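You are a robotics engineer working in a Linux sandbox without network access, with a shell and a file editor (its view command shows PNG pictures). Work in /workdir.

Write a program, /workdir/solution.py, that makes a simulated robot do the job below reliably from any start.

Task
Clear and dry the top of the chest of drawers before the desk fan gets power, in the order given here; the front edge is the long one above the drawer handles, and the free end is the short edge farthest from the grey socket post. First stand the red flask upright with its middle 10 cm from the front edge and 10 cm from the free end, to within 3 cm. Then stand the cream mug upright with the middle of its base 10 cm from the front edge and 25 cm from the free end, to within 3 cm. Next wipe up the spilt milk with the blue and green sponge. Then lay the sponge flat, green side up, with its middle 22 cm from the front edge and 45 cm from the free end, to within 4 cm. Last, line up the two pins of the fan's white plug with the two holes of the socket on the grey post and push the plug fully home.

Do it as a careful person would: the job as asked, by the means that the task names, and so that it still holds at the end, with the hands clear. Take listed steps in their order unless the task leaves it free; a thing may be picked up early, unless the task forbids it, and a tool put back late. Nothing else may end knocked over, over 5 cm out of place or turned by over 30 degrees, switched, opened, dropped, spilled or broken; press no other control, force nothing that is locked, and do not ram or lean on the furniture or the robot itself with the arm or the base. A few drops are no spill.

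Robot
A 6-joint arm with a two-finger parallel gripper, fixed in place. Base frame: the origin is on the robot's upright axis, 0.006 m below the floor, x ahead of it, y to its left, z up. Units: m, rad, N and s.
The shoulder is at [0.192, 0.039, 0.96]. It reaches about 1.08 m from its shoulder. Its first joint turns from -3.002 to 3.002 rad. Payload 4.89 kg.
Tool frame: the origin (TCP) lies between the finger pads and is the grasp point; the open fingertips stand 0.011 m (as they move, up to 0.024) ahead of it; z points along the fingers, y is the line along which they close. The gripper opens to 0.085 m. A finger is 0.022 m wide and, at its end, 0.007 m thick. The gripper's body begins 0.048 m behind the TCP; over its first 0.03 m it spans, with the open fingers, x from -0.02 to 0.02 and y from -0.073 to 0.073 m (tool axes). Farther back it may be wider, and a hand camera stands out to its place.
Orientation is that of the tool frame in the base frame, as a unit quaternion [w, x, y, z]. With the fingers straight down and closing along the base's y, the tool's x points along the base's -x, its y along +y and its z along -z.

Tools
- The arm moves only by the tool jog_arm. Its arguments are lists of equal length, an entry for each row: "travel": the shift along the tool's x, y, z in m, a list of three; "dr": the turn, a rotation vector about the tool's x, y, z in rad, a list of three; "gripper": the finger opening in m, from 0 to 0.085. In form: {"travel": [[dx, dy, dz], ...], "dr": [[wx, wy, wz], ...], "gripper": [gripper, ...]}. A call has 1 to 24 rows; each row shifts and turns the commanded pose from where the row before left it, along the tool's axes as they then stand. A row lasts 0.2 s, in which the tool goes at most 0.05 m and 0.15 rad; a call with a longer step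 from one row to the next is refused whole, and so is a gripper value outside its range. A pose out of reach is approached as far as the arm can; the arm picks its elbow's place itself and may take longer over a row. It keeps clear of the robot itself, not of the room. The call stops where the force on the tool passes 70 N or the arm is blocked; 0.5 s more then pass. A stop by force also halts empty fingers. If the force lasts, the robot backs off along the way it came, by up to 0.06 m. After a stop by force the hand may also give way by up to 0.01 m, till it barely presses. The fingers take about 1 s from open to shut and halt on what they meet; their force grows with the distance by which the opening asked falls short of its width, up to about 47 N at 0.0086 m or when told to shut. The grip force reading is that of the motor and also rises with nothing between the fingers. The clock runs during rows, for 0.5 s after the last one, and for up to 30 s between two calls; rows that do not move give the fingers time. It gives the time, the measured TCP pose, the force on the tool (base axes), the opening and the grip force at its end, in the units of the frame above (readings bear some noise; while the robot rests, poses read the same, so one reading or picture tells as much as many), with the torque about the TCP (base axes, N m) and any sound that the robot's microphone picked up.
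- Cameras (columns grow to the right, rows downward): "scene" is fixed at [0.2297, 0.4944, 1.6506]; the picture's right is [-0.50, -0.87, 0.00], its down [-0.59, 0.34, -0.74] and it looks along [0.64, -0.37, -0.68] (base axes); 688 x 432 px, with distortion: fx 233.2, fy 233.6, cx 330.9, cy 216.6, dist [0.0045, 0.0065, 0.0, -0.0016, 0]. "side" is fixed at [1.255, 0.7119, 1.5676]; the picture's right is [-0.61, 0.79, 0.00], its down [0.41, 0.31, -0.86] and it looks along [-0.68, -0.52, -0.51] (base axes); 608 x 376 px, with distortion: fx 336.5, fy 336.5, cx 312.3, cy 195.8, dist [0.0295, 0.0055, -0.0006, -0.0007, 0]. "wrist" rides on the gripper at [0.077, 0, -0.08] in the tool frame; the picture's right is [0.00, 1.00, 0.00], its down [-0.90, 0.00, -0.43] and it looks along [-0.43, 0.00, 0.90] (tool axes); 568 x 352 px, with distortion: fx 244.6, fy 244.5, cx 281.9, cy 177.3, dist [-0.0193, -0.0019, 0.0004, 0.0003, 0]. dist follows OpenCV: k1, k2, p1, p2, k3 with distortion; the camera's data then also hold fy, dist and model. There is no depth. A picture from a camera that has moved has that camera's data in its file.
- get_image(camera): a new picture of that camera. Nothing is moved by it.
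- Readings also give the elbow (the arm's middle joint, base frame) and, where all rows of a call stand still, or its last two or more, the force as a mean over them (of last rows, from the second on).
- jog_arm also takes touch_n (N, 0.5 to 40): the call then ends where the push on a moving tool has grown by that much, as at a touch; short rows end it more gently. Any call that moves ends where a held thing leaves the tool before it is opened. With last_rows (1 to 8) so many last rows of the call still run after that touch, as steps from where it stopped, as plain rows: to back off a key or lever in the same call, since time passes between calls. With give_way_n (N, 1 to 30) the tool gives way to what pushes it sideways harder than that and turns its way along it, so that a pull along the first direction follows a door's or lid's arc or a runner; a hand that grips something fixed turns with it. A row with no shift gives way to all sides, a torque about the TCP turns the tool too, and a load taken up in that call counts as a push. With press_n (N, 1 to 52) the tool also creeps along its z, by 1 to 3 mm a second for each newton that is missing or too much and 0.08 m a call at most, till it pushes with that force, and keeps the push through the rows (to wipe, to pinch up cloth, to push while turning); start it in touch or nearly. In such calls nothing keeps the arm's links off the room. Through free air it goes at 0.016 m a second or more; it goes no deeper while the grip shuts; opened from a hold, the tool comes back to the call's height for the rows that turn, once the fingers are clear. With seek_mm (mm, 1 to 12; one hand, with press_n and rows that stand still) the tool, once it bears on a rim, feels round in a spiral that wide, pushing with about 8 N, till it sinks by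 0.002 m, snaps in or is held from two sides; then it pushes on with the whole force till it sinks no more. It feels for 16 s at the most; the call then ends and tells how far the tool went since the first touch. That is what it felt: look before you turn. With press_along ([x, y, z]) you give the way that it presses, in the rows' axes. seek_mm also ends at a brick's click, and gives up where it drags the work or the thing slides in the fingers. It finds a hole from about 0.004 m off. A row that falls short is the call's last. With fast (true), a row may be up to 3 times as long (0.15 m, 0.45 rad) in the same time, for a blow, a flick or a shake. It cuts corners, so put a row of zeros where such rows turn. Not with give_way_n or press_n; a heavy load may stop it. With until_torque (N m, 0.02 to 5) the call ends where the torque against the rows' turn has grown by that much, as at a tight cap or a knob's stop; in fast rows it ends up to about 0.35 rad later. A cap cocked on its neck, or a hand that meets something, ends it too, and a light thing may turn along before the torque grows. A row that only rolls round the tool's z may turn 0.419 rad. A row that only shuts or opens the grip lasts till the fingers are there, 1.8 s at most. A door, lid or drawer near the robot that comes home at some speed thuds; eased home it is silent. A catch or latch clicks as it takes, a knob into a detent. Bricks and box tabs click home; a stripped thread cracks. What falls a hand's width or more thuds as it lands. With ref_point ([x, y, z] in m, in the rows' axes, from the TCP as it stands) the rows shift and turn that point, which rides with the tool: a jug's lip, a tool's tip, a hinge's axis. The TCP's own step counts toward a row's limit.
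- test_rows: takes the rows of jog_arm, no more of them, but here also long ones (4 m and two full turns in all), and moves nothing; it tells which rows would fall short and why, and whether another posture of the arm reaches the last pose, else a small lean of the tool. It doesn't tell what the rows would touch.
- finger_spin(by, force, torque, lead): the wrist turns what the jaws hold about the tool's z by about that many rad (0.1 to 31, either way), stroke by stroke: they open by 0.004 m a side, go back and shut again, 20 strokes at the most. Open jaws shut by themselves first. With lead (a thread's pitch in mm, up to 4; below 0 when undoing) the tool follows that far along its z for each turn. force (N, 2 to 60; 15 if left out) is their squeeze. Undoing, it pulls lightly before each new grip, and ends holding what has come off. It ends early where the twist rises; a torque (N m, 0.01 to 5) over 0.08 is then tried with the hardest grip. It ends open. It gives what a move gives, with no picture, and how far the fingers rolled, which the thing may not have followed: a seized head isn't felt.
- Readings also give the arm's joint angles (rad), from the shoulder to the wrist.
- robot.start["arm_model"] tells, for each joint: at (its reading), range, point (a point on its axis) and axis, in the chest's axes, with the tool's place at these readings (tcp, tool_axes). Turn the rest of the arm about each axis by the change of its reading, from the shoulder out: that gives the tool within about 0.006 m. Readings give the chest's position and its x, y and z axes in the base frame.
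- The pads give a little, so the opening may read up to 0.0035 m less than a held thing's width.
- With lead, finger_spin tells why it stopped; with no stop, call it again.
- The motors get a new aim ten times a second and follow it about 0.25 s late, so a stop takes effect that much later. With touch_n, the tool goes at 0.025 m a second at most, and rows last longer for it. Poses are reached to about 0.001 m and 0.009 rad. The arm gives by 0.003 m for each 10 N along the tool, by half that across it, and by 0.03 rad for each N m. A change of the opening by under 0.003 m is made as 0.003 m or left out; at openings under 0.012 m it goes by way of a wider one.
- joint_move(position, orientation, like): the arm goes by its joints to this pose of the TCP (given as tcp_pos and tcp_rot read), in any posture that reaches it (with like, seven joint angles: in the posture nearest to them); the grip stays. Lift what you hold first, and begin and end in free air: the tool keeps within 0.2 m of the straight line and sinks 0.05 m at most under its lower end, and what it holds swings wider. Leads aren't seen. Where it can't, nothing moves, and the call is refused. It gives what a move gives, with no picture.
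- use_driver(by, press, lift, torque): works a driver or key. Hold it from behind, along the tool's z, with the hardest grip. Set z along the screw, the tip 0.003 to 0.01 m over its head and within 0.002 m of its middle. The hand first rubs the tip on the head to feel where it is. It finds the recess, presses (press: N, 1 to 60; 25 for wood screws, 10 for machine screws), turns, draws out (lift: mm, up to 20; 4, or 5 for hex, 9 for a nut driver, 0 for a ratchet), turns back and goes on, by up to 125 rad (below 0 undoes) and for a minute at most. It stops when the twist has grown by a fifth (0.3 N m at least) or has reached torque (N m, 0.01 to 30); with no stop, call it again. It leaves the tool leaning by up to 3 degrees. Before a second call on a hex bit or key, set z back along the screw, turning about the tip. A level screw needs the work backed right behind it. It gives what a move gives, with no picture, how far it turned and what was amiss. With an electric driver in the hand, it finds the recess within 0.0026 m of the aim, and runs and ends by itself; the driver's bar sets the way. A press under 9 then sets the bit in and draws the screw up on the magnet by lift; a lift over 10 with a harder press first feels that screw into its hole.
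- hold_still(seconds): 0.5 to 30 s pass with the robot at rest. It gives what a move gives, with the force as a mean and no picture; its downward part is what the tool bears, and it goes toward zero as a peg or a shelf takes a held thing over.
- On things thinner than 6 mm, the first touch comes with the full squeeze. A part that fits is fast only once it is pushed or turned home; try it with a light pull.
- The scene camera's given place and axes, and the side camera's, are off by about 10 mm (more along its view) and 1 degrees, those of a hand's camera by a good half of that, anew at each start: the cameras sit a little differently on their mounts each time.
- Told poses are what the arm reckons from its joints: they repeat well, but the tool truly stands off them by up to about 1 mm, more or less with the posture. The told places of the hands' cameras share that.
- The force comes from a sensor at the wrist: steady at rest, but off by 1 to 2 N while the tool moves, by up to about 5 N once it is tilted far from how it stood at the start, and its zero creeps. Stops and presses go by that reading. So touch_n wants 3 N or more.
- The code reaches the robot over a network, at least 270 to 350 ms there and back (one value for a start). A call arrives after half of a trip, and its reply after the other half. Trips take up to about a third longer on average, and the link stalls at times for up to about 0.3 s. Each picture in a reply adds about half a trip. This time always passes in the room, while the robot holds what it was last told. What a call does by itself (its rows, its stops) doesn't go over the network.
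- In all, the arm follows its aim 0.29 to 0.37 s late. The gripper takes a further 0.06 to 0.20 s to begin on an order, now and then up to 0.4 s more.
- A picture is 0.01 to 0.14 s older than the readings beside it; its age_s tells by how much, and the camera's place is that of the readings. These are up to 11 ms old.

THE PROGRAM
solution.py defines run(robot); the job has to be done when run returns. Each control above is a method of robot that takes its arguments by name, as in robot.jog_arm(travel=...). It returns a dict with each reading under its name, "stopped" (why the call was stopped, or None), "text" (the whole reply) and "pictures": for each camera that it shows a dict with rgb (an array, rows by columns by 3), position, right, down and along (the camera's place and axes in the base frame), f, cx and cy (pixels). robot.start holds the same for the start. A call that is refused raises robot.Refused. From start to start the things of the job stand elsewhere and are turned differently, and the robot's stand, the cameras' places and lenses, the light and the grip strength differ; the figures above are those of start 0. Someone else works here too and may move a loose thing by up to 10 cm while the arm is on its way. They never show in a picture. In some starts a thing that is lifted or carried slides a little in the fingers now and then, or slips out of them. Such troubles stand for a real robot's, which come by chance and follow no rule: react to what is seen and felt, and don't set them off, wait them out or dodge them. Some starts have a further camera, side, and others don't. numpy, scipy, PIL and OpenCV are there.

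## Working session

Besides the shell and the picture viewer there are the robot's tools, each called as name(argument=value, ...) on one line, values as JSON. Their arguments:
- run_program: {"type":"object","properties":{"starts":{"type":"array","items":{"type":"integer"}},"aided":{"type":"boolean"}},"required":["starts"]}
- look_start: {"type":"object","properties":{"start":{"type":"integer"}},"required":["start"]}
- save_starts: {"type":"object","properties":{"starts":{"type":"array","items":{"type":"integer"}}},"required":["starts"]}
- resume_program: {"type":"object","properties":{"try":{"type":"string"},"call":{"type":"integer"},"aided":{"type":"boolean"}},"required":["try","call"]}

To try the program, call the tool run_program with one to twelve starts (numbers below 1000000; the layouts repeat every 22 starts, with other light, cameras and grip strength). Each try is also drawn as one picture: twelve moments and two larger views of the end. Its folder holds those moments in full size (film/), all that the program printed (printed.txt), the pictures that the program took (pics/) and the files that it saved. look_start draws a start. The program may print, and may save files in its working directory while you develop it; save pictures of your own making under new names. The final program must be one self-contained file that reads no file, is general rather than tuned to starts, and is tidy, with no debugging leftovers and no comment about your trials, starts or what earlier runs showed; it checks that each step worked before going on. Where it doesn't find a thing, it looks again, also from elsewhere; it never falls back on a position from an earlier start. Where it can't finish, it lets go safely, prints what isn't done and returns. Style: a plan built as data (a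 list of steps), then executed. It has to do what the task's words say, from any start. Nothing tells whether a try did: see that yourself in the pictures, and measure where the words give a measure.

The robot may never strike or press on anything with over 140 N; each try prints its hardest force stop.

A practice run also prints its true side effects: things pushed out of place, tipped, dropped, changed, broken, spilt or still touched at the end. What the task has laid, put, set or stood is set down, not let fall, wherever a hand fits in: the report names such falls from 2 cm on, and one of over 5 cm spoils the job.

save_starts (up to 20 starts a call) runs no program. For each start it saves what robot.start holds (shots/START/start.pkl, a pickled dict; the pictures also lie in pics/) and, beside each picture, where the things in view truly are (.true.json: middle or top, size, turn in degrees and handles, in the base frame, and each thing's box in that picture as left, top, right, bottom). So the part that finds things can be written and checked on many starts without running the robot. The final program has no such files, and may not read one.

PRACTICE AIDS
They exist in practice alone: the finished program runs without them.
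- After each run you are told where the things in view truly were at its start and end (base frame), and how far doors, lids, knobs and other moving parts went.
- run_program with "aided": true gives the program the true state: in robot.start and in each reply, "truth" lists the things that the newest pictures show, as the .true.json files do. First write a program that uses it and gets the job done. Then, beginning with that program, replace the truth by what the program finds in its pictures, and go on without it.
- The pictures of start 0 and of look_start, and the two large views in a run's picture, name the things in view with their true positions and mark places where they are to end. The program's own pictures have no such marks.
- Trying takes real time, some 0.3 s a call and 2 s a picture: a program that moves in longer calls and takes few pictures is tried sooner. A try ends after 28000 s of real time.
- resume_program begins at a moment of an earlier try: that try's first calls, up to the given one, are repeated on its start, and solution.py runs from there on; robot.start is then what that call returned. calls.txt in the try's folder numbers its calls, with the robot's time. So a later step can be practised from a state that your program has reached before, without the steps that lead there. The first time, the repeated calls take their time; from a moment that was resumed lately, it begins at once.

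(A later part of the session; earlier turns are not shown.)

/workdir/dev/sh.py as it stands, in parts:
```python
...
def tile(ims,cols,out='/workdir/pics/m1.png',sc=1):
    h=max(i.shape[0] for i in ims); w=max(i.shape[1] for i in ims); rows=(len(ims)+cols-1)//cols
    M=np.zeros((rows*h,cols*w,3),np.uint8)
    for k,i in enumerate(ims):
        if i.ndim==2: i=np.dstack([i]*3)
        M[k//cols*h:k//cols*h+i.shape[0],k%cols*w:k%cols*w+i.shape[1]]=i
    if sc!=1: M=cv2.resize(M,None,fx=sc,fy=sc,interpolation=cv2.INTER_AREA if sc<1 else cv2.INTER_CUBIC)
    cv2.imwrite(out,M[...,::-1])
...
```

View /workdir/pics/m1.png

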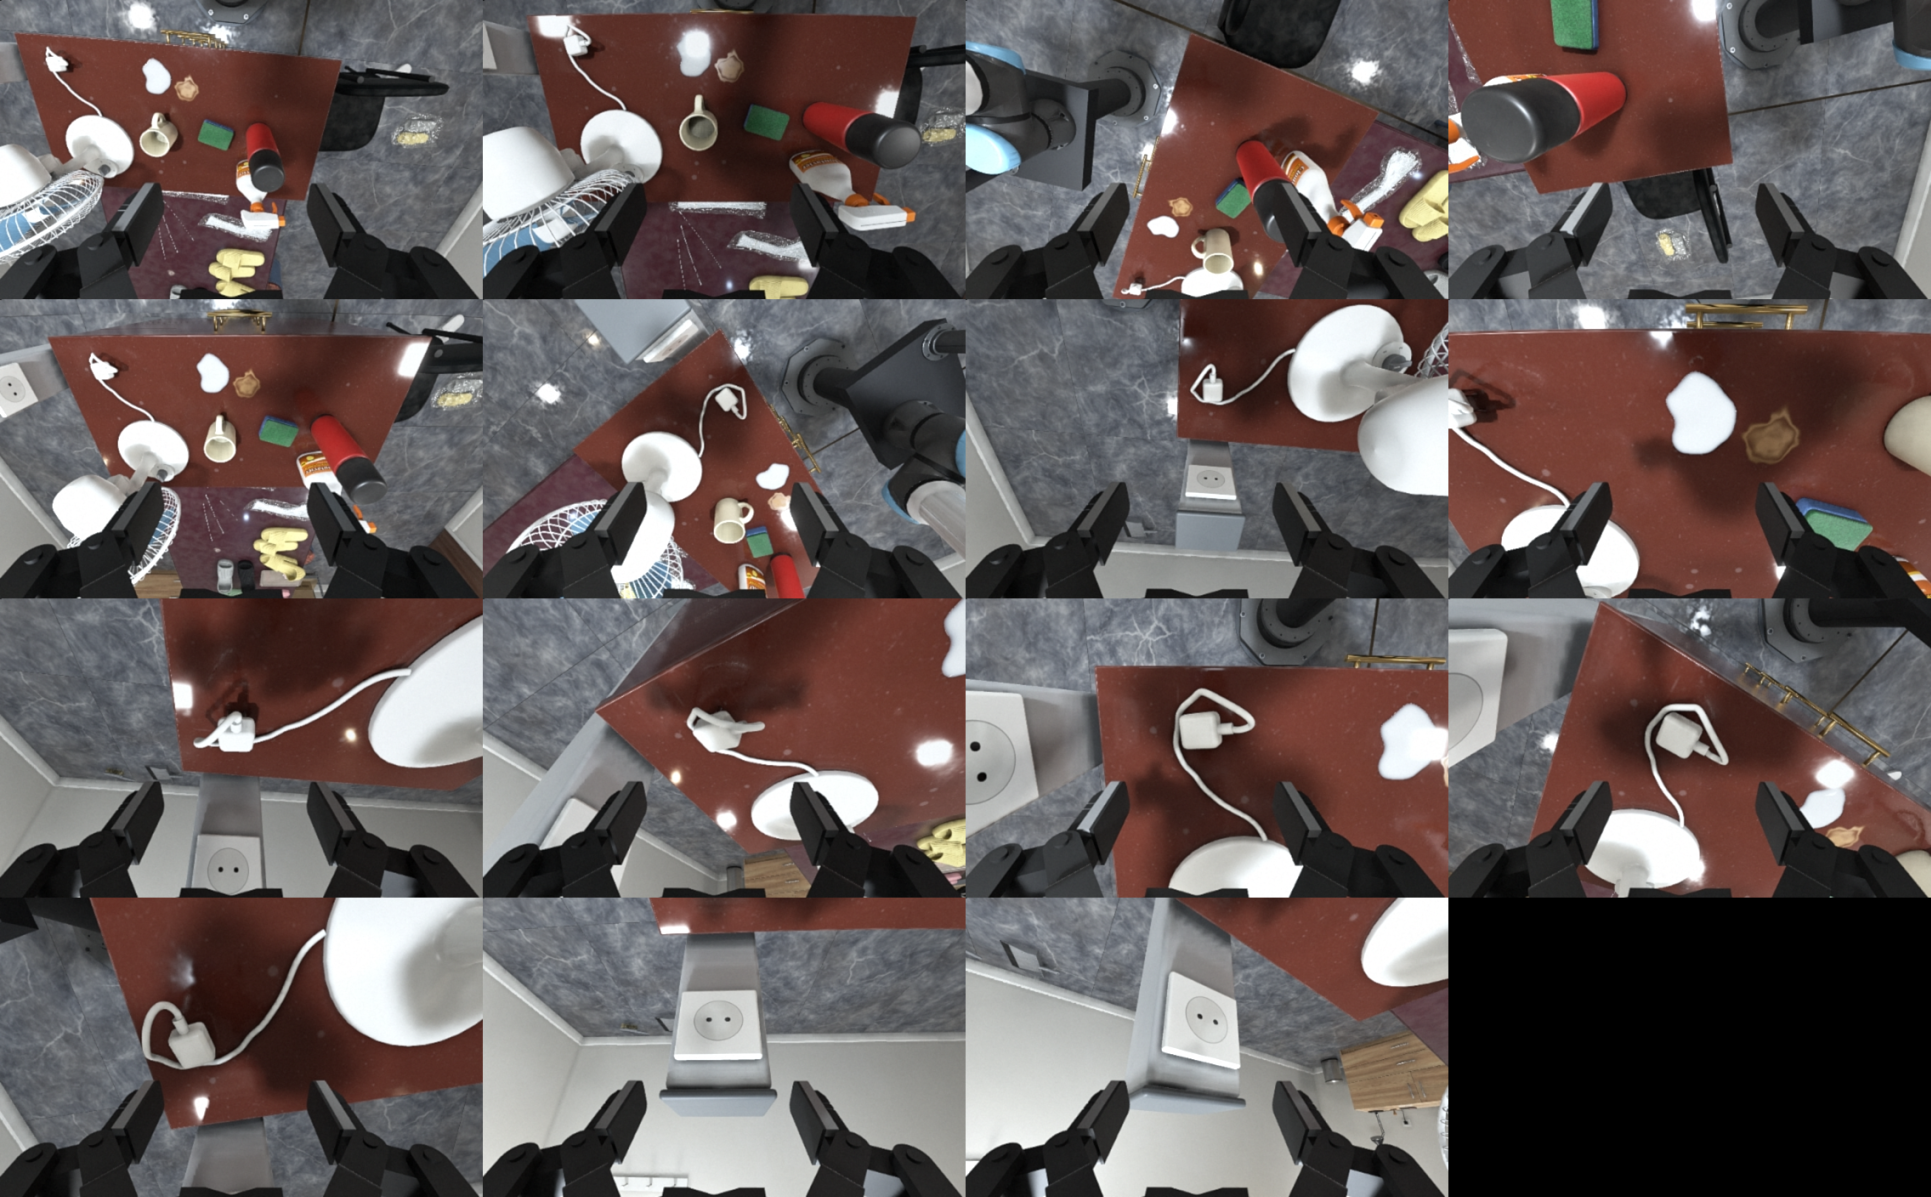

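run_program(starts=[2,3,4,5,6,7,8,9,11,12], aided=true)

```text
start 2: the program ran to its end; ended at 167 s after 94 calls; force stops 0; side effects: sponge was laid on the spill, not wiped over it; picture: runs/008_start2/film.png
truly, at the start (base frame, m): vacuum flask middle [0.583, 0.057, 1.052], turned 69.0 degrees; chest top top [0.706, 0.016, 0.925], turned -84.0 degrees; mug middle [0.55, -0.166, 0.973], turned -174.0 degrees; sponge middle [0.89, 0.032, 0.941]; desk fan plug middle [0.595, -0.349, 0.947], turned -179.0 degrees; socket middle [0.595, -0.462, 1.055], turned -174.0 degrees; desk fan cord middle [0.636, -0.297, 0.969]; flask cup middle [0.583, 0.057, 1.157], turned 69.0 degrees
truly, at the end (base frame, m): vacuum flask middle [0.531, 0.337, 1.052], turned 69.0 degrees; chest top top [0.706, 0.016, 0.925], turned -84.0 degrees; mug middle [0.528, 0.185, 0.973], turned -174.0 degrees; sponge middle [0.89, 0.032, 0.941]; desk fan plug middle [0.595, -0.349, 0.947], turned -179.0 degrees; socket middle [0.595, -0.462, 1.055], turned -174.0 degrees; desk fan cord middle [0.636, -0.297, 0.969]; desk fan middle [0.807, -0.239, 1.125], turned 116.0 degrees; desk fan vanes middle [0.845, -0.221, 1.19], turned to -0.0 degrees (shut 0.0, open 180.0)
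truly, parts that move: desk fan vanes turns from 0 (shut) to 180 (open) degrees: -0 at the start, -0 to -0 on the way, -0 at the end; spray bottle trigger turns from 0 (shut) to 20 (open) degrees: -0 at the start, -0 to -0 on the way, -0 at the end; desk fan speed dial turns from 0 (shut) to 120 (open) degrees: 0 at the start, 0 to 0 on the way, 0 at the end; top chest drawer slides from 0 (shut) to 381 (open) mm: -0 at the start, -0 to -0 on the way, -0 at the end; second chest drawer slides from 0 (shut) to 381 (open) mm: 0 at the start, 0 to 0 on the way, 0 at the end

start 3: the program ran to its end; ended at 139 s after 80 calls; force stops 0; side effects: sponge was laid on the spill, not wiped over it; picture: runs/008_start3/film.png
truly, at the start (base frame, m): vacuum flask middle [0.525, 0.126, 1.051], turned -129.0 degrees; chest top top [0.685, -0.065, 0.925], turned -96.0 degrees; mug middle [0.508, -0.243, 0.972], turned 174.0 degrees; sponge middle [0.743, -0.077, 0.941]; desk fan plug middle [0.482, -0.383, 0.943], turned -152.0 degrees; socket middle [0.476, -0.509, 1.055], turned 174.0 degrees; flask cup middle [0.525, 0.126, 1.157], turned -129.0 degrees
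truly, at the end (base frame, m): vacuum flask middle [0.58, 0.286, 1.051], turned -129.0 degrees; chest top top [0.685, -0.065, 0.925], turned -96.0 degrees; mug middle [0.55, 0.137, 0.972], turned 174.0 degrees; sponge middle [0.743, -0.077, 0.941]; desk fan plug middle [0.482, -0.383, 0.943], turned -152.0 degrees; socket middle [0.476, -0.509, 1.055], turned 174.0 degrees; desk fan cord middle [0.514, -0.337, 0.958]; desk fan middle [0.731, -0.336, 1.124], turned 104.0 degrees; desk fan vanes middle [0.771, -0.326, 1.19], turned to -0.0 degrees (shut 0.0, open 180.0); desk fan speed dial middle [0.799, -0.319, 0.972], turned to 0.0 degrees (shut 0.0, open 120.0)
truly, parts that move: desk fan vanes turns from 0 (shut) to 180 (open) degrees: -0 at the start, -0 to -0 on the way, -0 at the end; spray bottle trigger turns from 0 (shut) to 20 (open) degrees: -0 at the start, -0 to -0 on the way, -0 at the end; desk fan speed dial turns from 0 (shut) to 120 (open) degrees: 0 at the start, 0 to 0 on the way, 0 at the end; top chest drawer slides from 0 (shut) to 381 (open) mm: -0 at the start, -0 to -0 on the way, -0 at the end; second chest drawer slides from 0 (shut) to 381 (open) mm: 0 at the start, 0 to 0 on the way, 0 at the end

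start 4: the program ran to its end; ended at 146 s after 80 calls; force stops 0; side effects: sponge was laid on the spill, not wiped over it; picture: runs/008_start4/film.png
truly, at the start (base frame, m): vacuum flask middle [0.492, 0.25, 1.048], turned -151.0 degrees; chest top top [0.623, -0.006, 0.921], turned -84.0 degrees; mug middle [0.467, -0.19, 0.969], turned -174.0 degrees; sponge middle [0.729, 0.077, 0.937]; desk fan plug middle [0.476, -0.404, 0.941], turned 10.0 degrees; socket middle [0.509, -0.483, 1.051], turned -174.0 degrees; flask cup middle [0.492, 0.25, 1.153], turned -151.0 degrees; spray bottle trigger middle [0.696, 0.276, 1.146], turned to -0.0 degrees (shut 0.0, open 20.0); desk fan vanes middle [0.76, -0.244, 1.186], turned to -0.0 degrees (shut 0.0, open 180.0); spray bottle middle [0.706, 0.241, 1.056], turned -74.0 degrees; desk fan middle [0.723, -0.262, 1.121], turned 116.0 degrees
truly, at the end (base frame, m): vacuum flask middle [0.449, 0.313, 1.048], turned -151.0 degrees; mug middle [0.443, 0.162, 0.969], turned -174.0 degrees; sponge middle [0.729, 0.077, 0.937]; desk fan plug middle [0.476, -0.404, 0.941], turned 10.0 degrees; socket middle [0.509, -0.483, 1.051], turned -174.0 degrees; desk fan cord middle [0.564, -0.386, 0.934]; desk fan middle [0.723, -0.262, 1.121], turned 116.0 degrees; desk fan vanes middle [0.76, -0.244, 1.186], turned to -0.0 degrees (shut 0.0, open 180.0); desk fan speed dial middle [0.786, -0.231, 0.968], turned to 0.0 degrees (shut 0.0, open 120.0)
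truly, parts that move: spray bottle trigger turns from 0 (shut) to 20 (open) degrees: -0 at the start, -0 to -0 on the way, -0 at the end; desk fan vanes turns from 0 (shut) to 180 (open) degrees: -0 at the start, -0 to -0 on the way, -0 at the end; desk fan speed dial turns from 0 (shut) to 120 (open) degrees: 0 at the start, 0 to 0 on the way, 0 at the end; top chest drawer slides from 0 (shut) to 381 (open) mm: -0 at the start, -0 to -0 on the way, -0 at the end; second chest drawer slides from 0 (shut) to 381 (open) mm: 0 at the start, 0 to 0 on the way, 0 at the end

start 5: the program ran to its end; ended at 137 s after 80 calls; force stops 0; side effects: sponge was laid on the spill, not wiped over it; picture: runs/008_start5/film.png
truly, at the start (base frame, m): vacuum flask middle [0.566, 0.009, 1.049], turned -51.0 degrees; chest top top [0.672, -0.151, 0.923], turned -96.0 degrees; mug middle [0.468, -0.318, 0.97], turned 174.0 degrees; sponge middle [0.694, -0.133, 0.939]; desk fan plug middle [0.44, -0.422, 0.942], turned -45.0 degrees; socket middle [0.463, -0.595, 1.053], turned 174.0 degrees; flask cup middle [0.566, 0.009, 1.155], turned -51.0 degrees; spray bottle trigger middle [0.801, 0.11, 1.148], turned to -0.0 degrees (shut 0.0, open 20.0)
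truly, at the end (base frame, m): vacuum flask middle [0.569, 0.199, 1.049], turned -51.0 degrees; chest top top [0.672, -0.151, 0.923], turned -96.0 degrees; mug middle [0.533, 0.052, 0.97], turned 174.0 degrees; sponge middle [0.694, -0.133, 0.939]; desk fan plug middle [0.44, -0.422, 0.942], turned -45.0 degrees; socket middle [0.463, -0.595, 1.053], turned 174.0 degrees; desk fan cord middle [0.498, -0.466, 0.94]; desk fan middle [0.718, -0.422, 1.122], turned 104.0 degrees; desk fan vanes middle [0.758, -0.412, 1.188], turned to -0.0 degrees (shut 0.0, open 180.0)
truly, parts that move: spray bottle trigger turns from 0 (shut) to 20 (open) degrees: -0 at the start, -0 to -0 on the way, -0 at the end; desk fan vanes turns from 0 (shut) to 180 (open) degrees: -0 at the start, -0 to -0 on the way, -0 at the end; desk fan speed dial turns from 0 (shut) to 120 (open) degrees: 0 at the start, 0 to 0 on the way, 0 at the end; top chest drawer slides from 0 (shut) to 381 (open) mm: -0 at the start, -0 to -0 on the way, -0 at the end; second chest drawer slides from 0 (shut) to 381 (open) mm: 0 at the start, 0 to 0 on the way, 0 at the end

start 6: the program ran to its end; ended at 141 s after 80 calls; force stops 0; side effects: sponge was laid on the spill, not wiped over it; picture: runs/008_start6/film.png
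truly, at the start (base frame, m): vacuum flask middle [0.584, 0.124, 1.041], turned -12.0 degrees; chest top top [0.68, -0.026, 0.915], turned -93.0 degrees; mug middle [0.487, -0.195, 0.962], turned 177.0 degrees; sponge middle [0.707, 0.02, 0.931]; desk fan plug middle [0.462, -0.308, 0.936], turned -70.0 degrees; socket middle [0.492, -0.479, 1.045], turned 177.0 degrees; flask cup middle [0.584, 0.124, 1.147], turned -12.0 degrees
truly, at the end (base frame, m): vacuum flask middle [0.557, 0.317, 1.041], turned -13.0 degrees; chest top top [0.68, -0.026, 0.915], turned -93.0 degrees; mug middle [0.533, 0.171, 0.962], turned 177.0 degrees; sponge middle [0.707, 0.02, 0.931]; desk fan plug middle [0.462, -0.308, 0.936], turned -70.0 degrees; socket middle [0.492, -0.479, 1.045], turned 177.0 degrees; desk fan cord middle [0.508, -0.331, 0.95]; desk fan middle [0.739, -0.295, 1.114], turned 107.0 degrees; desk fan vanes middle [0.778, -0.283, 1.18], turned to -0.0 degrees (shut 0.0, open 180.0); desk fan speed dial middle [0.806, -0.275, 0.962], turned to 0.0 degrees (shut 0.0, open 120.0)
truly, parts that move: desk fan vanes turns from 0 (shut) to 180 (open) degrees: -0 at the start, -0 to -0 on the way, -0 at the end; spray bottle trigger turns from 0 (shut) to 20 (open) degrees: -0 at the start, -0 to -0 on the way, -0 at the end; desk fan speed dial turns from 0 (shut) to 120 (open) degrees: 0 at the start, 0 to 0 on the way, 0 at the end; top chest drawer slides from 0 (shut) to 381 (open) mm: -0 at the start, -0 to -0 on the way, -0 at the end; second chest drawer slides from 0 (shut) to 381 (open) mm: 0 at the start, 0 to 0 on the way, 0 at the end

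start 7: the program ran to its end; ended at 148 s after 80 calls; force stops 0; side effects: sponge was laid on the spill, not wiped over it; picture: runs/008_start7/film.png
truly, at the start (base frame, m): vacuum flask middle [0.657, 0.129, 1.05], turned -87.0 degrees; chest top top [0.71, -0.005, 0.923], turned -85.0 degrees; mug middle [0.569, -0.211, 0.971], turned -175.0 degrees; sponge middle [0.844, -0.006, 0.939]; desk fan plug middle [0.623, -0.395, 0.945], turned 174.0 degrees; socket middle [0.588, -0.48, 1.053], turned -175.0 degrees; flask cup middle [0.657, 0.129, 1.155], turned -87.0 degrees
truly, at the end (base frame, m): vacuum flask middle [0.541, 0.319, 1.05], turned -87.0 degrees; chest top top [0.71, -0.005, 0.923], turned -85.0 degrees; mug middle [0.537, 0.169, 0.971], turned -175.0 degrees; sponge middle [0.844, -0.006, 0.939]; desk fan plug middle [0.614, -0.394, 0.945], turned 174.0 degrees; socket middle [0.588, -0.48, 1.053], turned -175.0 degrees; desk fan cord middle [0.608, -0.282, 0.968]; desk fan middle [0.806, -0.262, 1.123], turned 115.0 degrees; desk fan vanes middle [0.844, -0.245, 1.188], turned to -0.0 degrees (shut 0.0, open 180.0)
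truly, parts that move: desk fan vanes turns from 0 (shut) to 180 (open) degrees: -0 at the start, -0 to -0 on the way, -0 at the end; spray bottle trigger turns from 0 (shut) to 20 (open) degrees: -0 at the start, -0 to -0 on the way, -0 at the end; desk fan speed dial turns from 0 (shut) to 120 (open) degrees: 0 at the start, 0 to 0 on the way, 0 at the end; top chest drawer slides from 0 (shut) to 381 (open) mm: -0 at the start, -0 to -0 on the way, -0 at the end; second chest drawer slides from 0 (shut) to 381 (open) mm: 0 at the start, 0 to 0 on the way, 0 at the end

start 8: the program ran to its end; ended at 139 s after 80 calls; force stops 0; side effects: sponge was laid on the spill, not wiped over it; picture: runs/008_start8/film.png
truly, at the start (base frame, m): vacuum flask middle [0.583, 0.179, 1.053], turned 77.0 degrees; chest top top [0.659, 0.066, 0.927], turned -85.0 degrees; mug middle [0.482, -0.144, 0.974], turned -175.0 degrees; sponge middle [0.76, 0.178, 0.943]; desk fan plug middle [0.468, -0.242, 0.948], turned -127.0 degrees; socket middle [0.542, -0.411, 1.057], turned -175.0 degrees; flask cup middle [0.583, 0.179, 1.159], turned 77.0 degrees; spray bottle trigger middle [0.735, 0.347, 1.152], turned to -0.0 degrees (shut 0.0, open 20.0); spray bottle middle [0.744, 0.312, 1.062], turned -75.0 degrees
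truly, at the end (base frame, m): vacuum flask middle [0.489, 0.389, 1.053], turned 77.0 degrees; chest top top [0.659, 0.066, 0.927], turned -85.0 degrees; mug middle [0.482, 0.237, 0.974], turned -175.0 degrees; sponge middle [0.76, 0.178, 0.943]; desk fan plug middle [0.468, -0.242, 0.948], turned -127.0 degrees; socket middle [0.542, -0.411, 1.057], turned -175.0 degrees; desk fan cord middle [0.519, -0.237, 0.952]; desk fan middle [0.757, -0.191, 1.126], turned 115.0 degrees; desk fan vanes middle [0.795, -0.173, 1.192], turned to -0.0 degrees (shut 0.0, open 180.0); desk fan speed dial middle [0.821, -0.161, 0.974], turned to 0.0 degrees (shut 0.0, open 120.0)
truly, parts that move: spray bottle trigger turns from 0 (shut) to 20 (open) degrees: -0 at the start, -0 to -0 on the way, -0 at the end; desk fan vanes turns from 0 (shut) to 180 (open) degrees: -0 at the start, -0 to -0 on the way, -0 at the end; desk fan speed dial turns from 0 (shut) to 120 (open) degrees: 0 at the start, 0 to 0 on the way, 0 at the end; top chest drawer slides from 0 (shut) to 381 (open) mm: -0 at the start, -0 to -0 on the way, -0 at the end; second chest drawer slides from 0 (shut) to 381 (open) mm: 0 at the start, 0 to 0 on the way, 0 at the end

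start 9: the program ran to its end; ended at 145 s after 80 calls; force stops 0; side effects: sponge was laid on the spill, not wiped over it; picture: runs/008_start9/film.png
truly, at the start (base frame, m): vacuum flask middle [0.584, 0.326, 1.043], turned -179.0 degrees; chest top top [0.692, 0.066, 0.917], turned -84.0 degrees; mug middle [0.526, -0.119, 0.964], turned -174.0 degrees; sponge middle [0.742, 0.109, 0.933]; desk fan plug middle [0.583, -0.293, 0.935], turned -138.0 degrees; socket middle [0.583, -0.413, 1.047], turned -174.0 degrees; flask cup middle [0.584, 0.326, 1.149], turned -179.0 degrees
truly, at the end (base frame, m): vacuum flask middle [0.517, 0.386, 1.043], turned -179.0 degrees; chest top top [0.692, 0.066, 0.917], turned -84.0 degrees; mug middle [0.511, 0.234, 0.964], turned -174.0 degrees; sponge middle [0.742, 0.109, 0.933]; desk fan plug middle [0.583, -0.293, 0.935], turned -138.0 degrees; socket middle [0.583, -0.413, 1.047], turned -174.0 degrees; desk fan cord middle [0.593, -0.24, 0.95]; desk fan middle [0.794, -0.189, 1.116], turned 116.0 degrees; desk fan vanes middle [0.832, -0.171, 1.182], turned to -0.0 degrees (shut 0.0, open 180.0)
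truly, parts that move: desk fan vanes turns from 0 (shut) to 180 (open) degrees: -0 at the start, -0 to -0 on the way, -0 at the end; spray bottle trigger turns from 0 (shut) to 20 (open) degrees: -0 at the start, -0 to -0 on the way, -0 at the end; desk fan speed dial turns from 0 (shut) to 120 (open) degrees: 0 at the start, 0 to 0 on the way, 0 at the end; top chest drawer slides from 0 (shut) to 381 (open) mm: -0 at the start, -0 to -0 on the way, -0 at the end; second chest drawer slides from 0 (shut) to 381 (open) mm: 0 at the start, 0 to 0 on the way, 0 at the end

start 11: the program ran to its end; ended at 141 s after 80 calls; force stops 0; side effects: sponge was laid on the spill, not wiped over it; picture: runs/008_start11/film.png
truly, at the start (base frame, m): vacuum flask middle [0.485, 0.169, 1.037], turned 95.0 degrees; chest top top [0.643, -0.086, 0.91], turned -93.0 degrees; mug middle [0.44, -0.244, 0.958], turned 177.0 degrees; sponge middle [0.751, -0.07, 0.927]; desk fan plug middle [0.439, -0.358, 0.932], turned 13.0 degrees; socket middle [0.459, -0.541, 1.04], turned 177.0 degrees
truly, at the end (base frame, m): vacuum flask middle [0.52, 0.259, 1.037], turned 95.0 degrees; chest top top [0.643, -0.086, 0.91], turned -93.0 degrees; mug middle [0.492, 0.109, 0.958], turned 177.0 degrees; sponge middle [0.751, -0.07, 0.927]; desk fan plug middle [0.439, -0.358, 0.932], turned 13.0 degrees; socket middle [0.459, -0.541, 1.04], turned 177.0 degrees; desk fan cord middle [0.534, -0.42, 0.929]; desk fan middle [0.704, -0.354, 1.11], turned 107.0 degrees; desk fan vanes middle [0.744, -0.341, 1.175], turned to -0.0 degrees (shut 0.0, open 180.0)
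truly, parts that move: spray bottle trigger turns from 0 (shut) to 20 (open) degrees: -0 at the start, -0 to -0 on the way, -0 at the end; desk fan vanes turns from 0 (shut) to 180 (open) degrees: -0 at the start, -0 to -0 on the way, -0 at the end; desk fan speed dial turns from 0 (shut) to 120 (open) degrees: 0 at the start, 0 to 0 on the way, 0 at the end; top chest drawer slides from 0 (shut) to 381 (open) mm: -0 at the start, -0 to -0 on the way, -0 at the end; second chest drawer slides from 0 (shut) to 381 (open) mm: 0 at the start, 0 to 0 on the way, 0 at the end

start 12: the program ran to its end; ended at 143 s after 80 calls; force stops 0; side effects: sponge was laid on the spill, not wiped over it; picture: runs/008_start12/film.png
truly, at the start (base frame, m): vacuum flask middle [0.576, 0.046, 1.039], turned -82.0 degrees; chest top top [0.639, -0.081, 0.912], turned -91.0 degrees; mug middle [0.612, -0.08, 0.96], turned 179.0 degrees; sponge middle [0.759, -0.009, 0.929]; desk fan plug middle [0.438, -0.312, 0.934], turned -157.0 degrees; socket middle [0.468, -0.54, 1.042], turned 179.0 degrees; flask cup middle [0.577, 0.046, 1.144], turned -82.0 degrees; desk fan cord middle [0.47, -0.324, 0.941]; desk fan vanes middle [0.746, -0.333, 1.177], turned to -0.0 degrees (shut 0.0, open 180.0); desk fan middle [0.707, -0.347, 1.112], turned 109.0 degrees
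truly, at the end (base frame, m): vacuum flask middle [0.505, 0.258, 1.039], turned -82.0 degrees; chest top top [0.639, -0.081, 0.912], turned -91.0 degrees; mug middle [0.484, 0.108, 0.96], turned 179.0 degrees; sponge middle [0.759, -0.009, 0.929]; desk fan plug middle [0.438, -0.312, 0.934], turned -157.0 degrees; socket middle [0.468, -0.54, 1.042], turned 179.0 degrees; desk fan cord middle [0.47, -0.324, 0.941]; desk fan middle [0.707, -0.347, 1.112], turned 109.0 degrees; desk fan vanes middle [0.746, -0.333, 1.177], turned to -0.0 degrees (shut 0.0, open 180.0); desk fan speed dial middle [0.773, -0.324, 0.96], turned to 0.0 degrees (shut 0.0, open 120.0)
truly, parts that move: desk fan vanes turns from 0 (shut) to 180 (open) degrees: -0 at the start, -0 to -0 on the way, -0 at the end; spray bottle trigger turns from 0 (shut) to 20 (open) degrees: -0 at the start, -0 to -0 on the way, -0 at the end; desk fan speed dial turns from 0 (shut) to 120 (open) degrees: 0 at the start, 0 to 0 on the way, 0 at the end; top chest drawer slides from 0 (shut) to 381 (open) mm: -0 at the start, -0 to -0 on the way, -0 at the end; second chest drawer slides from 0 (shut) to 381 (open) mm: 0 at the start, 0 to 0 on the way, 0 at the end
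```

run_program(starts=[13,14,15,16,17,18,19,20,21], aided=true)

```text
start 13: the program ran to its end; ended at 142 s after 80 calls; force stops 0; side effects: sponge was laid on the spill, not wiped over it; picture: runs/009_start13/film.png
truly, at the start (base frame, m): vacuum flask middle [0.658, -0.048, 1.037], turned 55.0 degrees; chest top top [0.697, -0.075, 0.911], turned -97.0 degrees; mug middle [0.517, -0.238, 0.958], turned 173.0 degrees; sponge middle [0.836, -0.044, 0.927]; desk fan plug middle [0.48, -0.318, 0.932], turned -135.0 degrees; socket middle [0.482, -0.516, 1.041], turned 173.0 degrees; flask cup middle [0.658, -0.048, 1.143], turned 55.0 degrees; spray bottle trigger middle [0.83, 0.184, 1.136], turned to -0.0 degrees (shut 0.0, open 20.0)
truly, at the end (base frame, m): vacuum flask middle [0.6, 0.277, 1.037], turned 55.0 degrees; chest top top [0.697, -0.075, 0.911], turned -97.0 degrees; mug middle [0.564, 0.129, 0.958], turned 173.0 degrees; sponge middle [0.836, -0.044, 0.927]; desk fan plug middle [0.48, -0.318, 0.932], turned -135.0 degrees; socket middle [0.482, -0.516, 1.041], turned 173.0 degrees; desk fan cord middle [0.509, -0.33, 0.947]; desk fan middle [0.739, -0.346, 1.11], turned 103.0 degrees; desk fan vanes middle [0.779, -0.337, 1.176], turned to -0.0 degrees (shut 0.0, open 180.0); desk fan speed dial middle [0.807, -0.33, 0.958], turned to 0.0 degrees (shut 0.0, open 120.0)
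truly, parts that move: spray bottle trigger turns from 0 (shut) to 20 (open) degrees: -0 at the start, -0 to -0 on the way, -0 at the end; desk fan vanes turns from 0 (shut) to 180 (open) degrees: -0 at the start, -0 to -0 on the way, -0 at the end; desk fan speed dial turns from 0 (shut) to 120 (open) degrees: 0 at the start, 0 to 0 on the way, 0 at the end; top chest drawer slides from 0 (shut) to 381 (open) mm: -0 at the start, -0 to -0 on the way, -0 at the end; second chest drawer slides from 0 (shut) to 381 (open) mm: 0 at the start, 0 to 0 on the way, 0 at the end

start 14: the program ran to its end; ended at 145 s after 80 calls; force stops 0; side effects: sponge was laid on the spill, not wiped over it; picture: runs/009_start14/film.png
truly, at the start (base frame, m): vacuum flask middle [0.493, -0.025, 1.038], turned -116.0 degrees; chest top top [0.686, -0.087, 0.912], turned -90.0 degrees; mug middle [0.499, -0.275, 0.959], turned 180.0 degrees; sponge middle [0.667, 0.044, 0.928]; desk fan plug middle [0.501, -0.491, 0.933], turned 158.0 degrees; socket middle [0.523, -0.549, 1.042], turned 180.0 degrees; flask cup middle [0.493, -0.025, 1.144], turned -116.0 degrees; desk fan vanes middle [0.798, -0.337, 1.177], turned to -0.0 degrees (shut 0.0, open 180.0); desk fan cord middle [0.58, -0.414, 0.953]
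truly, at the end (base frame, m): vacuum flask middle [0.544, 0.25, 1.038], turned -116.0 degrees; chest top top [0.686, -0.087, 0.912], turned -90.0 degrees; mug middle [0.528, 0.099, 0.959], turned 180.0 degrees; sponge middle [0.667, 0.044, 0.928]; desk fan plug middle [0.501, -0.491, 0.933], turned 158.0 degrees; socket middle [0.523, -0.549, 1.042], turned 180.0 degrees; desk fan cord middle [0.58, -0.414, 0.953]; desk fan middle [0.759, -0.352, 1.111], turned 110.0 degrees; desk fan vanes middle [0.798, -0.337, 1.177], turned to -0.0 degrees (shut 0.0, open 180.0); desk fan speed dial middle [0.825, -0.328, 0.959], turned to 0.0 degrees (shut 0.0, open 120.0)
truly, parts that move: desk fan vanes turns from 0 (shut) to 180 (open) degrees: -0 at the start, -0 to -0 on the way, -0 at the end; spray bottle trigger turns from 0 (shut) to 20 (open) degrees: -0 at the start, -0 to -0 on the way, -0 at the end; desk fan speed dial turns from 0 (shut) to 120 (open) degrees: 0 at the start, 0 to 0 on the way, 0 at the end; top chest drawer slides from 0 (shut) to 381 (open) mm: -0 at the start, -0 to -0 on the way, -0 at the end

start 15: the program ran to its end; ended at 135 s after 80 calls; force stops 0; side effects: sponge was laid on the spill, not wiped over it; picture: runs/009_start15/film.png
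truly, at the start (base frame, m): vacuum flask middle [0.517, 0.111, 1.038], turned 121.0 degrees; chest top top [0.651, -0.068, 0.911], turned -94.0 degrees; mug middle [0.64, -0.086, 0.959], turned 176.0 degrees; sponge middle [0.767, 0.035, 0.927]; desk fan plug middle [0.446, -0.442, 0.933], turned 117.0 degrees; socket middle [0.46, -0.52, 1.041], turned 176.0 degrees; flask cup middle [0.517, 0.111, 1.143], turned 121.0 degrees
truly, at the end (base frame, m): vacuum flask middle [0.534, 0.275, 1.038], turned 122.0 degrees; chest top top [0.651, -0.068, 0.911], turned -94.0 degrees; mug middle [0.504, 0.13, 0.959], turned 176.0 degrees; sponge middle [0.767, 0.035, 0.927]; desk fan plug middle [0.446, -0.442, 0.933], turned 117.0 degrees; socket middle [0.46, -0.52, 1.041], turned 176.0 degrees; desk fan cord middle [0.541, -0.401, 0.942]; desk fan middle [0.707, -0.337, 1.111], turned 106.0 degrees; desk fan vanes middle [0.747, -0.325, 1.176], turned to -0.0 degrees (shut 0.0, open 180.0); desk fan speed dial middle [0.775, -0.317, 0.958], turned to 0.0 degrees (shut 0.0, open 120.0)
truly, parts that move: spray bottle trigger turns from 0 (shut) to 20 (open) degrees: -0 at the start, -0 to -0 on the way, -0 at the end; desk fan vanes turns from 0 (shut) to 180 (open) degrees: -0 at the start, -0 to -0 on the way, -0 at the end; desk fan speed dial turns from 0 (shut) to 120 (open) degrees: 0 at the start, 0 to 0 on the way, 0 at the end; top chest drawer slides from 0 (shut) to 381 (open) mm: -0 at the start, -0 to -0 on the way, -0 at the end; second chest drawer slides from 0 (shut) to 381 (open) mm: 0 at the start, 0 to 0 on the way, 0 at the end

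start 16: the program ran to its end; ended at 164 s after 94 calls; force stops 0; side effects: sponge was laid on the spill, not wiped over it; picture: runs/009_start16/film.png
truly, at the start (base frame, m): vacuum flask middle [0.52, 0.184, 1.038], turned 56.0 degrees; chest top top [0.678, 0.038, 0.912], turned -85.0 degrees; mug middle [0.669, -0.012, 0.959], turned -175.0 degrees; sponge middle [0.663, 0.251, 0.928]; desk fan plug middle [0.506, -0.294, 0.93], turned -156.0 degrees; socket middle [0.56, -0.439, 1.042], turned -175.0 degrees; flask cup middle [0.52, 0.184, 1.144], turned 56.0 degrees
truly, at the end (base frame, m): vacuum flask middle [0.509, 0.36, 1.038], turned 57.0 degrees; chest top top [0.678, 0.038, 0.912], turned -85.0 degrees; mug middle [0.505, 0.211, 0.959], turned -175.0 degrees; sponge middle [0.663, 0.251, 0.928]; desk fan plug middle [0.506, -0.294, 0.93], turned -156.0 degrees; socket middle [0.56, -0.439, 1.042], turned -175.0 degrees; desk fan cord middle [0.551, -0.247, 0.945]; desk fan middle [0.776, -0.219, 1.111], turned 115.0 degrees; desk fan vanes middle [0.813, -0.201, 1.177], turned to -0.0 degrees (shut 0.0, open 180.0); desk fan speed dial middle [0.839, -0.189, 0.959], turned to 0.0 degrees (shut 0.0, open 120.0)
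truly, parts that move: desk fan vanes turns from 0 (shut) to 180 (open) degrees: -0 at the start, -0 to -0 on the way, -0 at the end; spray bottle trigger turns from 0 (shut) to 20 (open) degrees: -0 at the start, -0 to -0 on the way, -0 at the end; desk fan speed dial turns from 0 (shut) to 120 (open) degrees: 0 at the start, 0 to 0 on the way, 0 at the end; top chest drawer slides from 0 (shut) to 381 (open) mm: -0 at the start, -0 to -0 on the way, -0 at the end; second chest drawer slides from 0 (shut) to 381 (open) mm: 0 at the start, 0 to 0 on the way, 0 at the end

start 17: the program ran to its end; ended at 139 s after 80 calls; force stops 0; side effects: sponge was laid on the spill, not wiped over it; picture: runs/009_start17/film.png
truly, at the start (base frame, m): vacuum flask middle [0.483, -0.018, 1.05], turned 75.0 degrees; chest top top [0.643, -0.118, 0.924], turned -94.0 degrees; mug middle [0.455, -0.278, 0.971], turned 176.0 degrees; sponge middle [0.715, -0.028, 0.94]; desk fan plug middle [0.397, -0.442, 0.945], turned 39.0 degrees; socket middle [0.445, -0.567, 1.054], turned 176.0 degrees; flask cup middle [0.483, -0.018, 1.156], turned 75.0 degrees
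truly, at the end (base frame, m): vacuum flask middle [0.527, 0.229, 1.05], turned 75.0 degrees; chest top top [0.643, -0.118, 0.924], turned -94.0 degrees; mug middle [0.494, 0.079, 0.971], turned 176.0 degrees; sponge middle [0.715, -0.028, 0.94]; desk fan plug middle [0.397, -0.442, 0.945], turned 39.0 degrees; socket middle [0.445, -0.567, 1.054], turned 176.0 degrees; desk fan cord middle [0.529, -0.463, 0.941]; desk fan middle [0.695, -0.388, 1.123], turned 106.0 degrees; desk fan vanes middle [0.735, -0.376, 1.189], turned to -0.0 degrees (shut 0.0, open 180.0); desk fan speed dial middle [0.763, -0.369, 0.971], turned to 0.0 degrees (shut 0.0, open 120.0)
truly, parts that move: spray bottle trigger turns from 0 (shut) to 20 (open) degrees: -0 at the start, -0 to -0 on the way, -0 at the end; desk fan vanes turns from 0 (shut) to 180 (open) degrees: -0 at the start, -0 to -0 on the way, -0 at the end; desk fan speed dial turns from 0 (shut) to 120 (open) degrees: 0 at the start, 0 to 0 on the way, 0 at the end; top chest drawer slides from 0 (shut) to 381 (open) mm: -0 at the start, -0 to -0 on the way, -0 at the end; second chest drawer slides from 0 (shut) to 381 (open) mm: 0 at the start, 0 to 0 on the way, 0 at the end

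start 18: the program ran to its end; ended at 139 s after 80 calls; force stops 0; side effects: sponge was laid on the spill, not wiped over it; picture: runs/009_start18/film.png
truly, at the start (base frame, m): vacuum flask middle [0.678, 0.015, 1.056], turned 63.0 degrees; chest top top [0.647, 0.049, 0.929], turned -86.0 degrees; mug middle [0.487, -0.133, 0.977], turned -176.0 degrees; sponge middle [0.621, 0.239, 0.946]; desk fan plug middle [0.496, -0.229, 0.951], turned 38.0 degrees; socket middle [0.521, -0.425, 1.059], turned -176.0 degrees; flask cup middle [0.678, 0.015, 1.161], turned 63.0 degrees
truly, at the end (base frame, m): vacuum flask middle [0.482, 0.376, 1.056], turned 64.0 degrees; chest top top [0.647, 0.049, 0.929], turned -86.0 degrees; mug middle [0.479, 0.225, 0.977], turned -176.0 degrees; sponge middle [0.621, 0.239, 0.946]; desk fan plug middle [0.496, -0.229, 0.951], turned 38.0 degrees; socket middle [0.521, -0.425, 1.059], turned -176.0 degrees; desk fan cord middle [0.597, -0.285, 0.951]; desk fan middle [0.741, -0.209, 1.129], turned 114.0 degrees; desk fan vanes middle [0.778, -0.192, 1.194], turned to -0.0 degrees (shut 0.0, open 180.0); desk fan speed dial middle [0.804, -0.18, 0.977], turned to 0.0 degrees (shut 0.0, open 120.0)
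truly, parts that move: desk fan vanes turns from 0 (shut) to 180 (open) degrees: -0 at the start, -0 to -0 on the way, -0 at the end; spray bottle trigger turns from 0 (shut) to 20 (open) degrees: -0 at the start, -0 to -0 on the way, -0 at the end; desk fan speed dial turns from 0 (shut) to 120 (open) degrees: 0 at the start, 0 to 0 on the way, 0 at the end; top chest drawer slides from 0 (shut) to 381 (open) mm: -0 at the start, -0 to -0 on the way, -0 at the end; second chest drawer slides from 0 (shut) to 381 (open) mm: 0 at the start, 0 to 0 on the way, 0 at the end

start 19: the program ran to its end; ended at 147 s after 80 calls; force stops 0; side effects: flask tipped; sponge was laid on the spill, not wiped over it; picture: runs/009_start19/film.png
truly, at the start (base frame, m): vacuum flask middle [0.516, 0.079, 1.053], turned 56.0 degrees; chest top top [0.655, -0.149, 0.927], turned -97.0 degrees; mug middle [0.475, -0.312, 0.974], turned 173.0 degrees; sponge middle [0.783, -0.11, 0.943]; desk fan plug middle [0.47, -0.506, 0.948], turned -83.0 degrees; socket middle [0.44, -0.59, 1.057], turned 173.0 degrees
truly, at the end (base frame, m): vacuum flask middle [0.553, 0.22, 0.963], turned -16.0 degrees; chest top top [0.655, -0.149, 0.927], turned -97.0 degrees; mug middle [0.516, 0.056, 0.974], turned 171.0 degrees; sponge middle [0.783, -0.11, 0.943]; desk fan plug middle [0.47, -0.506, 0.948], turned -83.0 degrees; socket middle [0.44, -0.59, 1.057], turned 173.0 degrees; desk fan cord middle [0.497, -0.488, 0.952]; desk fan middle [0.697, -0.42, 1.126], turned 103.0 degrees; desk fan vanes middle [0.738, -0.41, 1.192], turned to -0.0 degrees (shut 0.0, open 180.0); desk fan speed dial middle [0.765, -0.404, 0.974], turned to 0.0 degrees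 (shut 0.0, open 120.0)
truly, parts that move: spray bottle trigger turns from 0 (shut) to 20 (open) degrees: -0 at the start, -0 to -0 on the way, -0 at the end; desk fan vanes turns from 0 (shut) to 180 (open) degrees: -0 at the start, -0 to -0 on the way, -0 at the end; desk fan speed dial turns from 0 (shut) to 120 (open) degrees: 0 at the start, 0 to 0 on the way, 0 at the end; top chest drawer slides from 0 (shut) to 381 (open) mm: -0 at the start, -0 to -0 on the way, -0 at the end; second chest drawer slides from 0 (shut) to 381 (open) mm: 0 at the start, 0 to 0 on the way, 0 at the end

start 20: the program ran to its end; ended at 151 s after 80 calls; force stops 0; side effects: sponge was laid on the spill, not wiped over it; picture: runs/009_start20/film.png
truly, at the start (base frame, m): vacuum flask middle [0.621, 0.271, 1.04], turned -106.0 degrees; chest top top [0.685, 0.005, 0.913], turned -87.0 degrees; mug middle [0.501, -0.176, 0.961], turned -177.0 degrees; sponge middle [0.705, 0.07, 0.93]; desk fan plug middle [0.505, -0.329, 0.935], turned 135.0 degrees; socket middle [0.548, -0.466, 1.043], turned -177.0 degrees; flask cup middle [0.621, 0.271, 1.145], turned -106.0 degrees
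truly, at the end (base frame, m): vacuum flask middle [0.528, 0.334, 1.04], turned -106.0 degrees; chest top top [0.685, 0.005, 0.913], turned -87.0 degrees; mug middle [0.519, 0.184, 0.961], turned -177.0 degrees; sponge middle [0.705, 0.07, 0.93]; desk fan plug middle [0.505, -0.329, 0.935], turned 135.0 degrees; socket middle [0.548, -0.466, 1.043], turned -177.0 degrees; desk fan cord middle [0.598, -0.286, 0.963]; desk fan middle [0.772, -0.256, 1.113], turned 113.0 degrees; desk fan vanes middle [0.811, -0.239, 1.178], turned to -0.0 degrees (shut 0.0, open 180.0); desk fan speed dial middle [0.837, -0.228, 0.961], turned to 0.0 degrees (shut 0.0, open 120.0)
truly, parts that move: desk fan vanes turns from 0 (shut) to 180 (open) degrees: -0 at the start, -0 to -0 on the way, -0 at the end; spray bottle trigger turns from 0 (shut) to 20 (open) degrees: -0 at the start, -0 to -0 on the way, -0 at the end; desk fan speed dial turns from 0 (shut) to 120 (open) degrees: 0 at the start, 0 to 0 on the way, 0 at the end; top chest drawer slides from 0 (shut) to 381 (open) mm: -0 at the start, -0 to -0 on the way, -0 at the end; second chest drawer slides from 0 (shut) to 381 (open) mm: 0 at the start, 0 to 0 on the way, 0 at the end

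start 21: the program ran to its end; ended at 158 s after 94 calls; force stops 0; side effects: sponge was laid on the spill, not wiped over it; picture: runs/009_start21/film.png
truly, at the start (base frame, m): vacuum flask middle [0.501, 0.191, 1.048], turned 85.0 degrees; chest top top [0.619, 0.021, 0.922], turned -83.0 degrees; mug middle [0.459, -0.169, 0.969], turned -173.0 degrees; sponge middle [0.647, 0.092, 0.938]; desk fan plug middle [0.486, -0.248, 0.943], turned 26.0 degrees; socket middle [0.513, -0.458, 1.052], turned -173.0 degrees; flask cup middle [0.501, 0.191, 1.154], turned 85.0 degrees; spray bottle trigger middle [0.687, 0.305, 1.147], turned to -0.0 degrees (shut 0.0, open 20.0)
truly, at the end (base frame, m): vacuum flask middle [0.438, 0.338, 1.048], turned 84.0 degrees; chest top top [0.619, 0.021, 0.922], turned -83.0 degrees; mug middle [0.436, 0.187, 0.969], turned -173.0 degrees; sponge middle [0.647, 0.092, 0.938]; desk fan plug middle [0.486, -0.248, 0.943], turned 26.0 degrees; socket middle [0.513, -0.458, 1.052], turned -173.0 degrees; desk fan cord middle [0.577, -0.313, 0.943]; desk fan middle [0.723, -0.233, 1.121], turned 117.0 degrees; desk fan vanes middle [0.76, -0.214, 1.187], turned to -0.0 degrees (shut 0.0, open 180.0)
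truly, parts that move: spray bottle trigger turns from 0 (shut) to 20 (open) degrees: -0 at the start, -0 to -0 on the way, -0 at the end; desk fan vanes turns from 0 (shut) to 180 (open) degrees: -0 at the start, -0 to -0 on the way, -0 at the end; desk fan speed dial turns from 0 (shut) to 120 (open) degrees: 0 at the start, 0 to 0 on the way, 0 at the end; top chest drawer slides from 0 (shut) to 381 (open) mm: -0 at the start, -0 to -0 on the way, -0 at the end; second chest drawer slides from 0 (shut) to 381 (open) mm: 0 at the start, 0 to 0 on the way, 0 at the end
```

```bash
cd /workdir; for d in runs/00[89]*; do echo $d $(grep -hE '^(MOVED|SLIP|LIFT|TOUCH|SET)' $d/log.txt | sed -E 's/([0-9]\.[0-9]{3})[0-9]+/\1/g; s/vacuum //; s/\[[-0-9.]+, [-0-9.]+, /[/' | tr '\n' ';'); done; cat > dev/data.py <<'E'
import glob,pickle,numpy as np
def load(s):
    d=[x for x in glob.glob('/workdir/runs/00[789]_start*') if int(x.split('start')[1])%22==s][0]
    return pickle.load(open(d+'/shots.pkl','rb'))
def truth(S,upto=None):
    th={}
    for s in S[:upto]:
        for t in s['truth']: th[t['name']]=t
    return th
def frame(th):
    c=th['chest top']; so=np.array(th['socket']['centre'])-c['top']
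    a=np.arctan2(so[1],so[0])-np.arctan2(.073-.234,.9005-.437)
    u=np.array([np.cos(a),np.sin(a),0]); v=np.array([-u[1],u[0],0])
    return np.array(c['top'])-u*.437-v*.234,u,v
E
cd dev; python3 - <<'E'
from data import *; from sh import tile
ims=[]
for s in range(22):
    S=load(s); im=[x for x in S if x['tag']=='plug'][2]['pic']['rgb'][20:320,130:450].copy()
    import cv2; cv2.putText(im,str(s),(5,25),0,.8,(255,255,0),2); ims.append(im)
tile(ims,6)
E
```

```text
runs/008_start11 LIFT flask [-7.4] 50.1 0.033;SET flask 0.002;LIFT mug [-3.2] 50.3 0.033;SET mug 0.000;
runs/008_start12 LIFT flask [-8.7] 49.2 0.032;SET flask 0.001;LIFT mug [-3.4] 50.4 0.033;SET mug 0.001;
runs/008_start2 LIFT flask [-8.5] 45.5 0.032;SET flask 0.038;LIFT flask [-7.9] 43.7 0.032;SET flask 0.001;LIFT mug [-3.4] 46.7 0.035;SET mug -0.000;
runs/008_start3 LIFT flask [-8.7] 41.7 0.031;SET flask 0.002;LIFT mug [-3.3] 46.3 0.034;SET mug 0.004;
runs/008_start4 LIFT flask [-8.3] 40.0 0.032;SET flask 0.002;LIFT mug [-3.2] 49.1 0.033;SET mug 0.000;
runs/008_start5 LIFT flask [-8.6] 48.6 0.032;SET flask 0.001;LIFT mug [-3.0] 49.2 0.033;SET mug -0.000;
runs/008_start6 LIFT flask [-8.3] 50.4 0.033;SET flask 0.000;LIFT mug [-3.1] 51.5 0.031;SET mug 0.006;
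runs/008_start7 LIFT flask [-7.9] 43.7 0.032;SET flask 0.002;LIFT mug [-3.4] 45.5 0.033;SET mug 0.000;
runs/008_start8 LIFT flask [-8.7] 46.5 0.032;SET flask 0.000;LIFT mug [-3.4] 45.4 0.034;SET mug -0.000;
runs/008_start9 LIFT flask [-8.3] 43.1 0.032;SET flask 0.001;LIFT mug [-2.8] 45.2 0.031;SET mug 0.002;
runs/009_start13 LIFT flask [-8.2] 42.2 0.032;SET flask 0.001;LIFT mug [-3.2] 45.0 0.035;SET mug -0.001;
runs/009_start14 LIFT flask [-8.6] 41.4 0.032;SET flask 0.001;LIFT mug [-3.3] 45.5 0.033;SET mug 0.009;
runs/009_start15 LIFT flask [2.7] 51.2 0.0;SET flask 0.036;LIFT mug [-3.3] 52.4 0.037;SET mug -0.002;
runs/009_start16 LIFT flask [-7.9] 59.9 0.032;SET flask 0.037;LIFT flask [-8.4] 59.1 0.032;SET flask 0.001;LIFT mug [-2.9] 58.8 0.034;SET mug -5.551e-17;
runs/009_start17 LIFT flask [-8.5] 44.2 0.033;SET flask 0.001;LIFT mug [-3.4] 45.8 0.033;SET mug 0.001;
runs/009_start18 LIFT flask [-8.3] 46.1 0.032;SET flask 0.002;LIFT mug [-3.3] 50.6 0.034;SET mug -0.000;
runs/009_start19 MOVED flask [0.037 0.126 0. ];LIFT flask [0.0] 40.8 -0.010;SET flask -0.014;LIFT mug [-3.4] 49.9 0.034;SET mug 0.016;
runs/009_start20 LIFT flask [-8.7] 48.3 0.032;SET flask 0.002;LIFT mug [-2.7] 51.2 0.033;SET mug 0.000;
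runs/009_start21 LIFT flask [-8.1] 48.9 0.033;SET flask 0.037;LIFT flask [-8.2] 49.7 0.033;SET flask 0.000;LIFT mug [-3.3] 49.1 0.030;SET mug 0.003;
```

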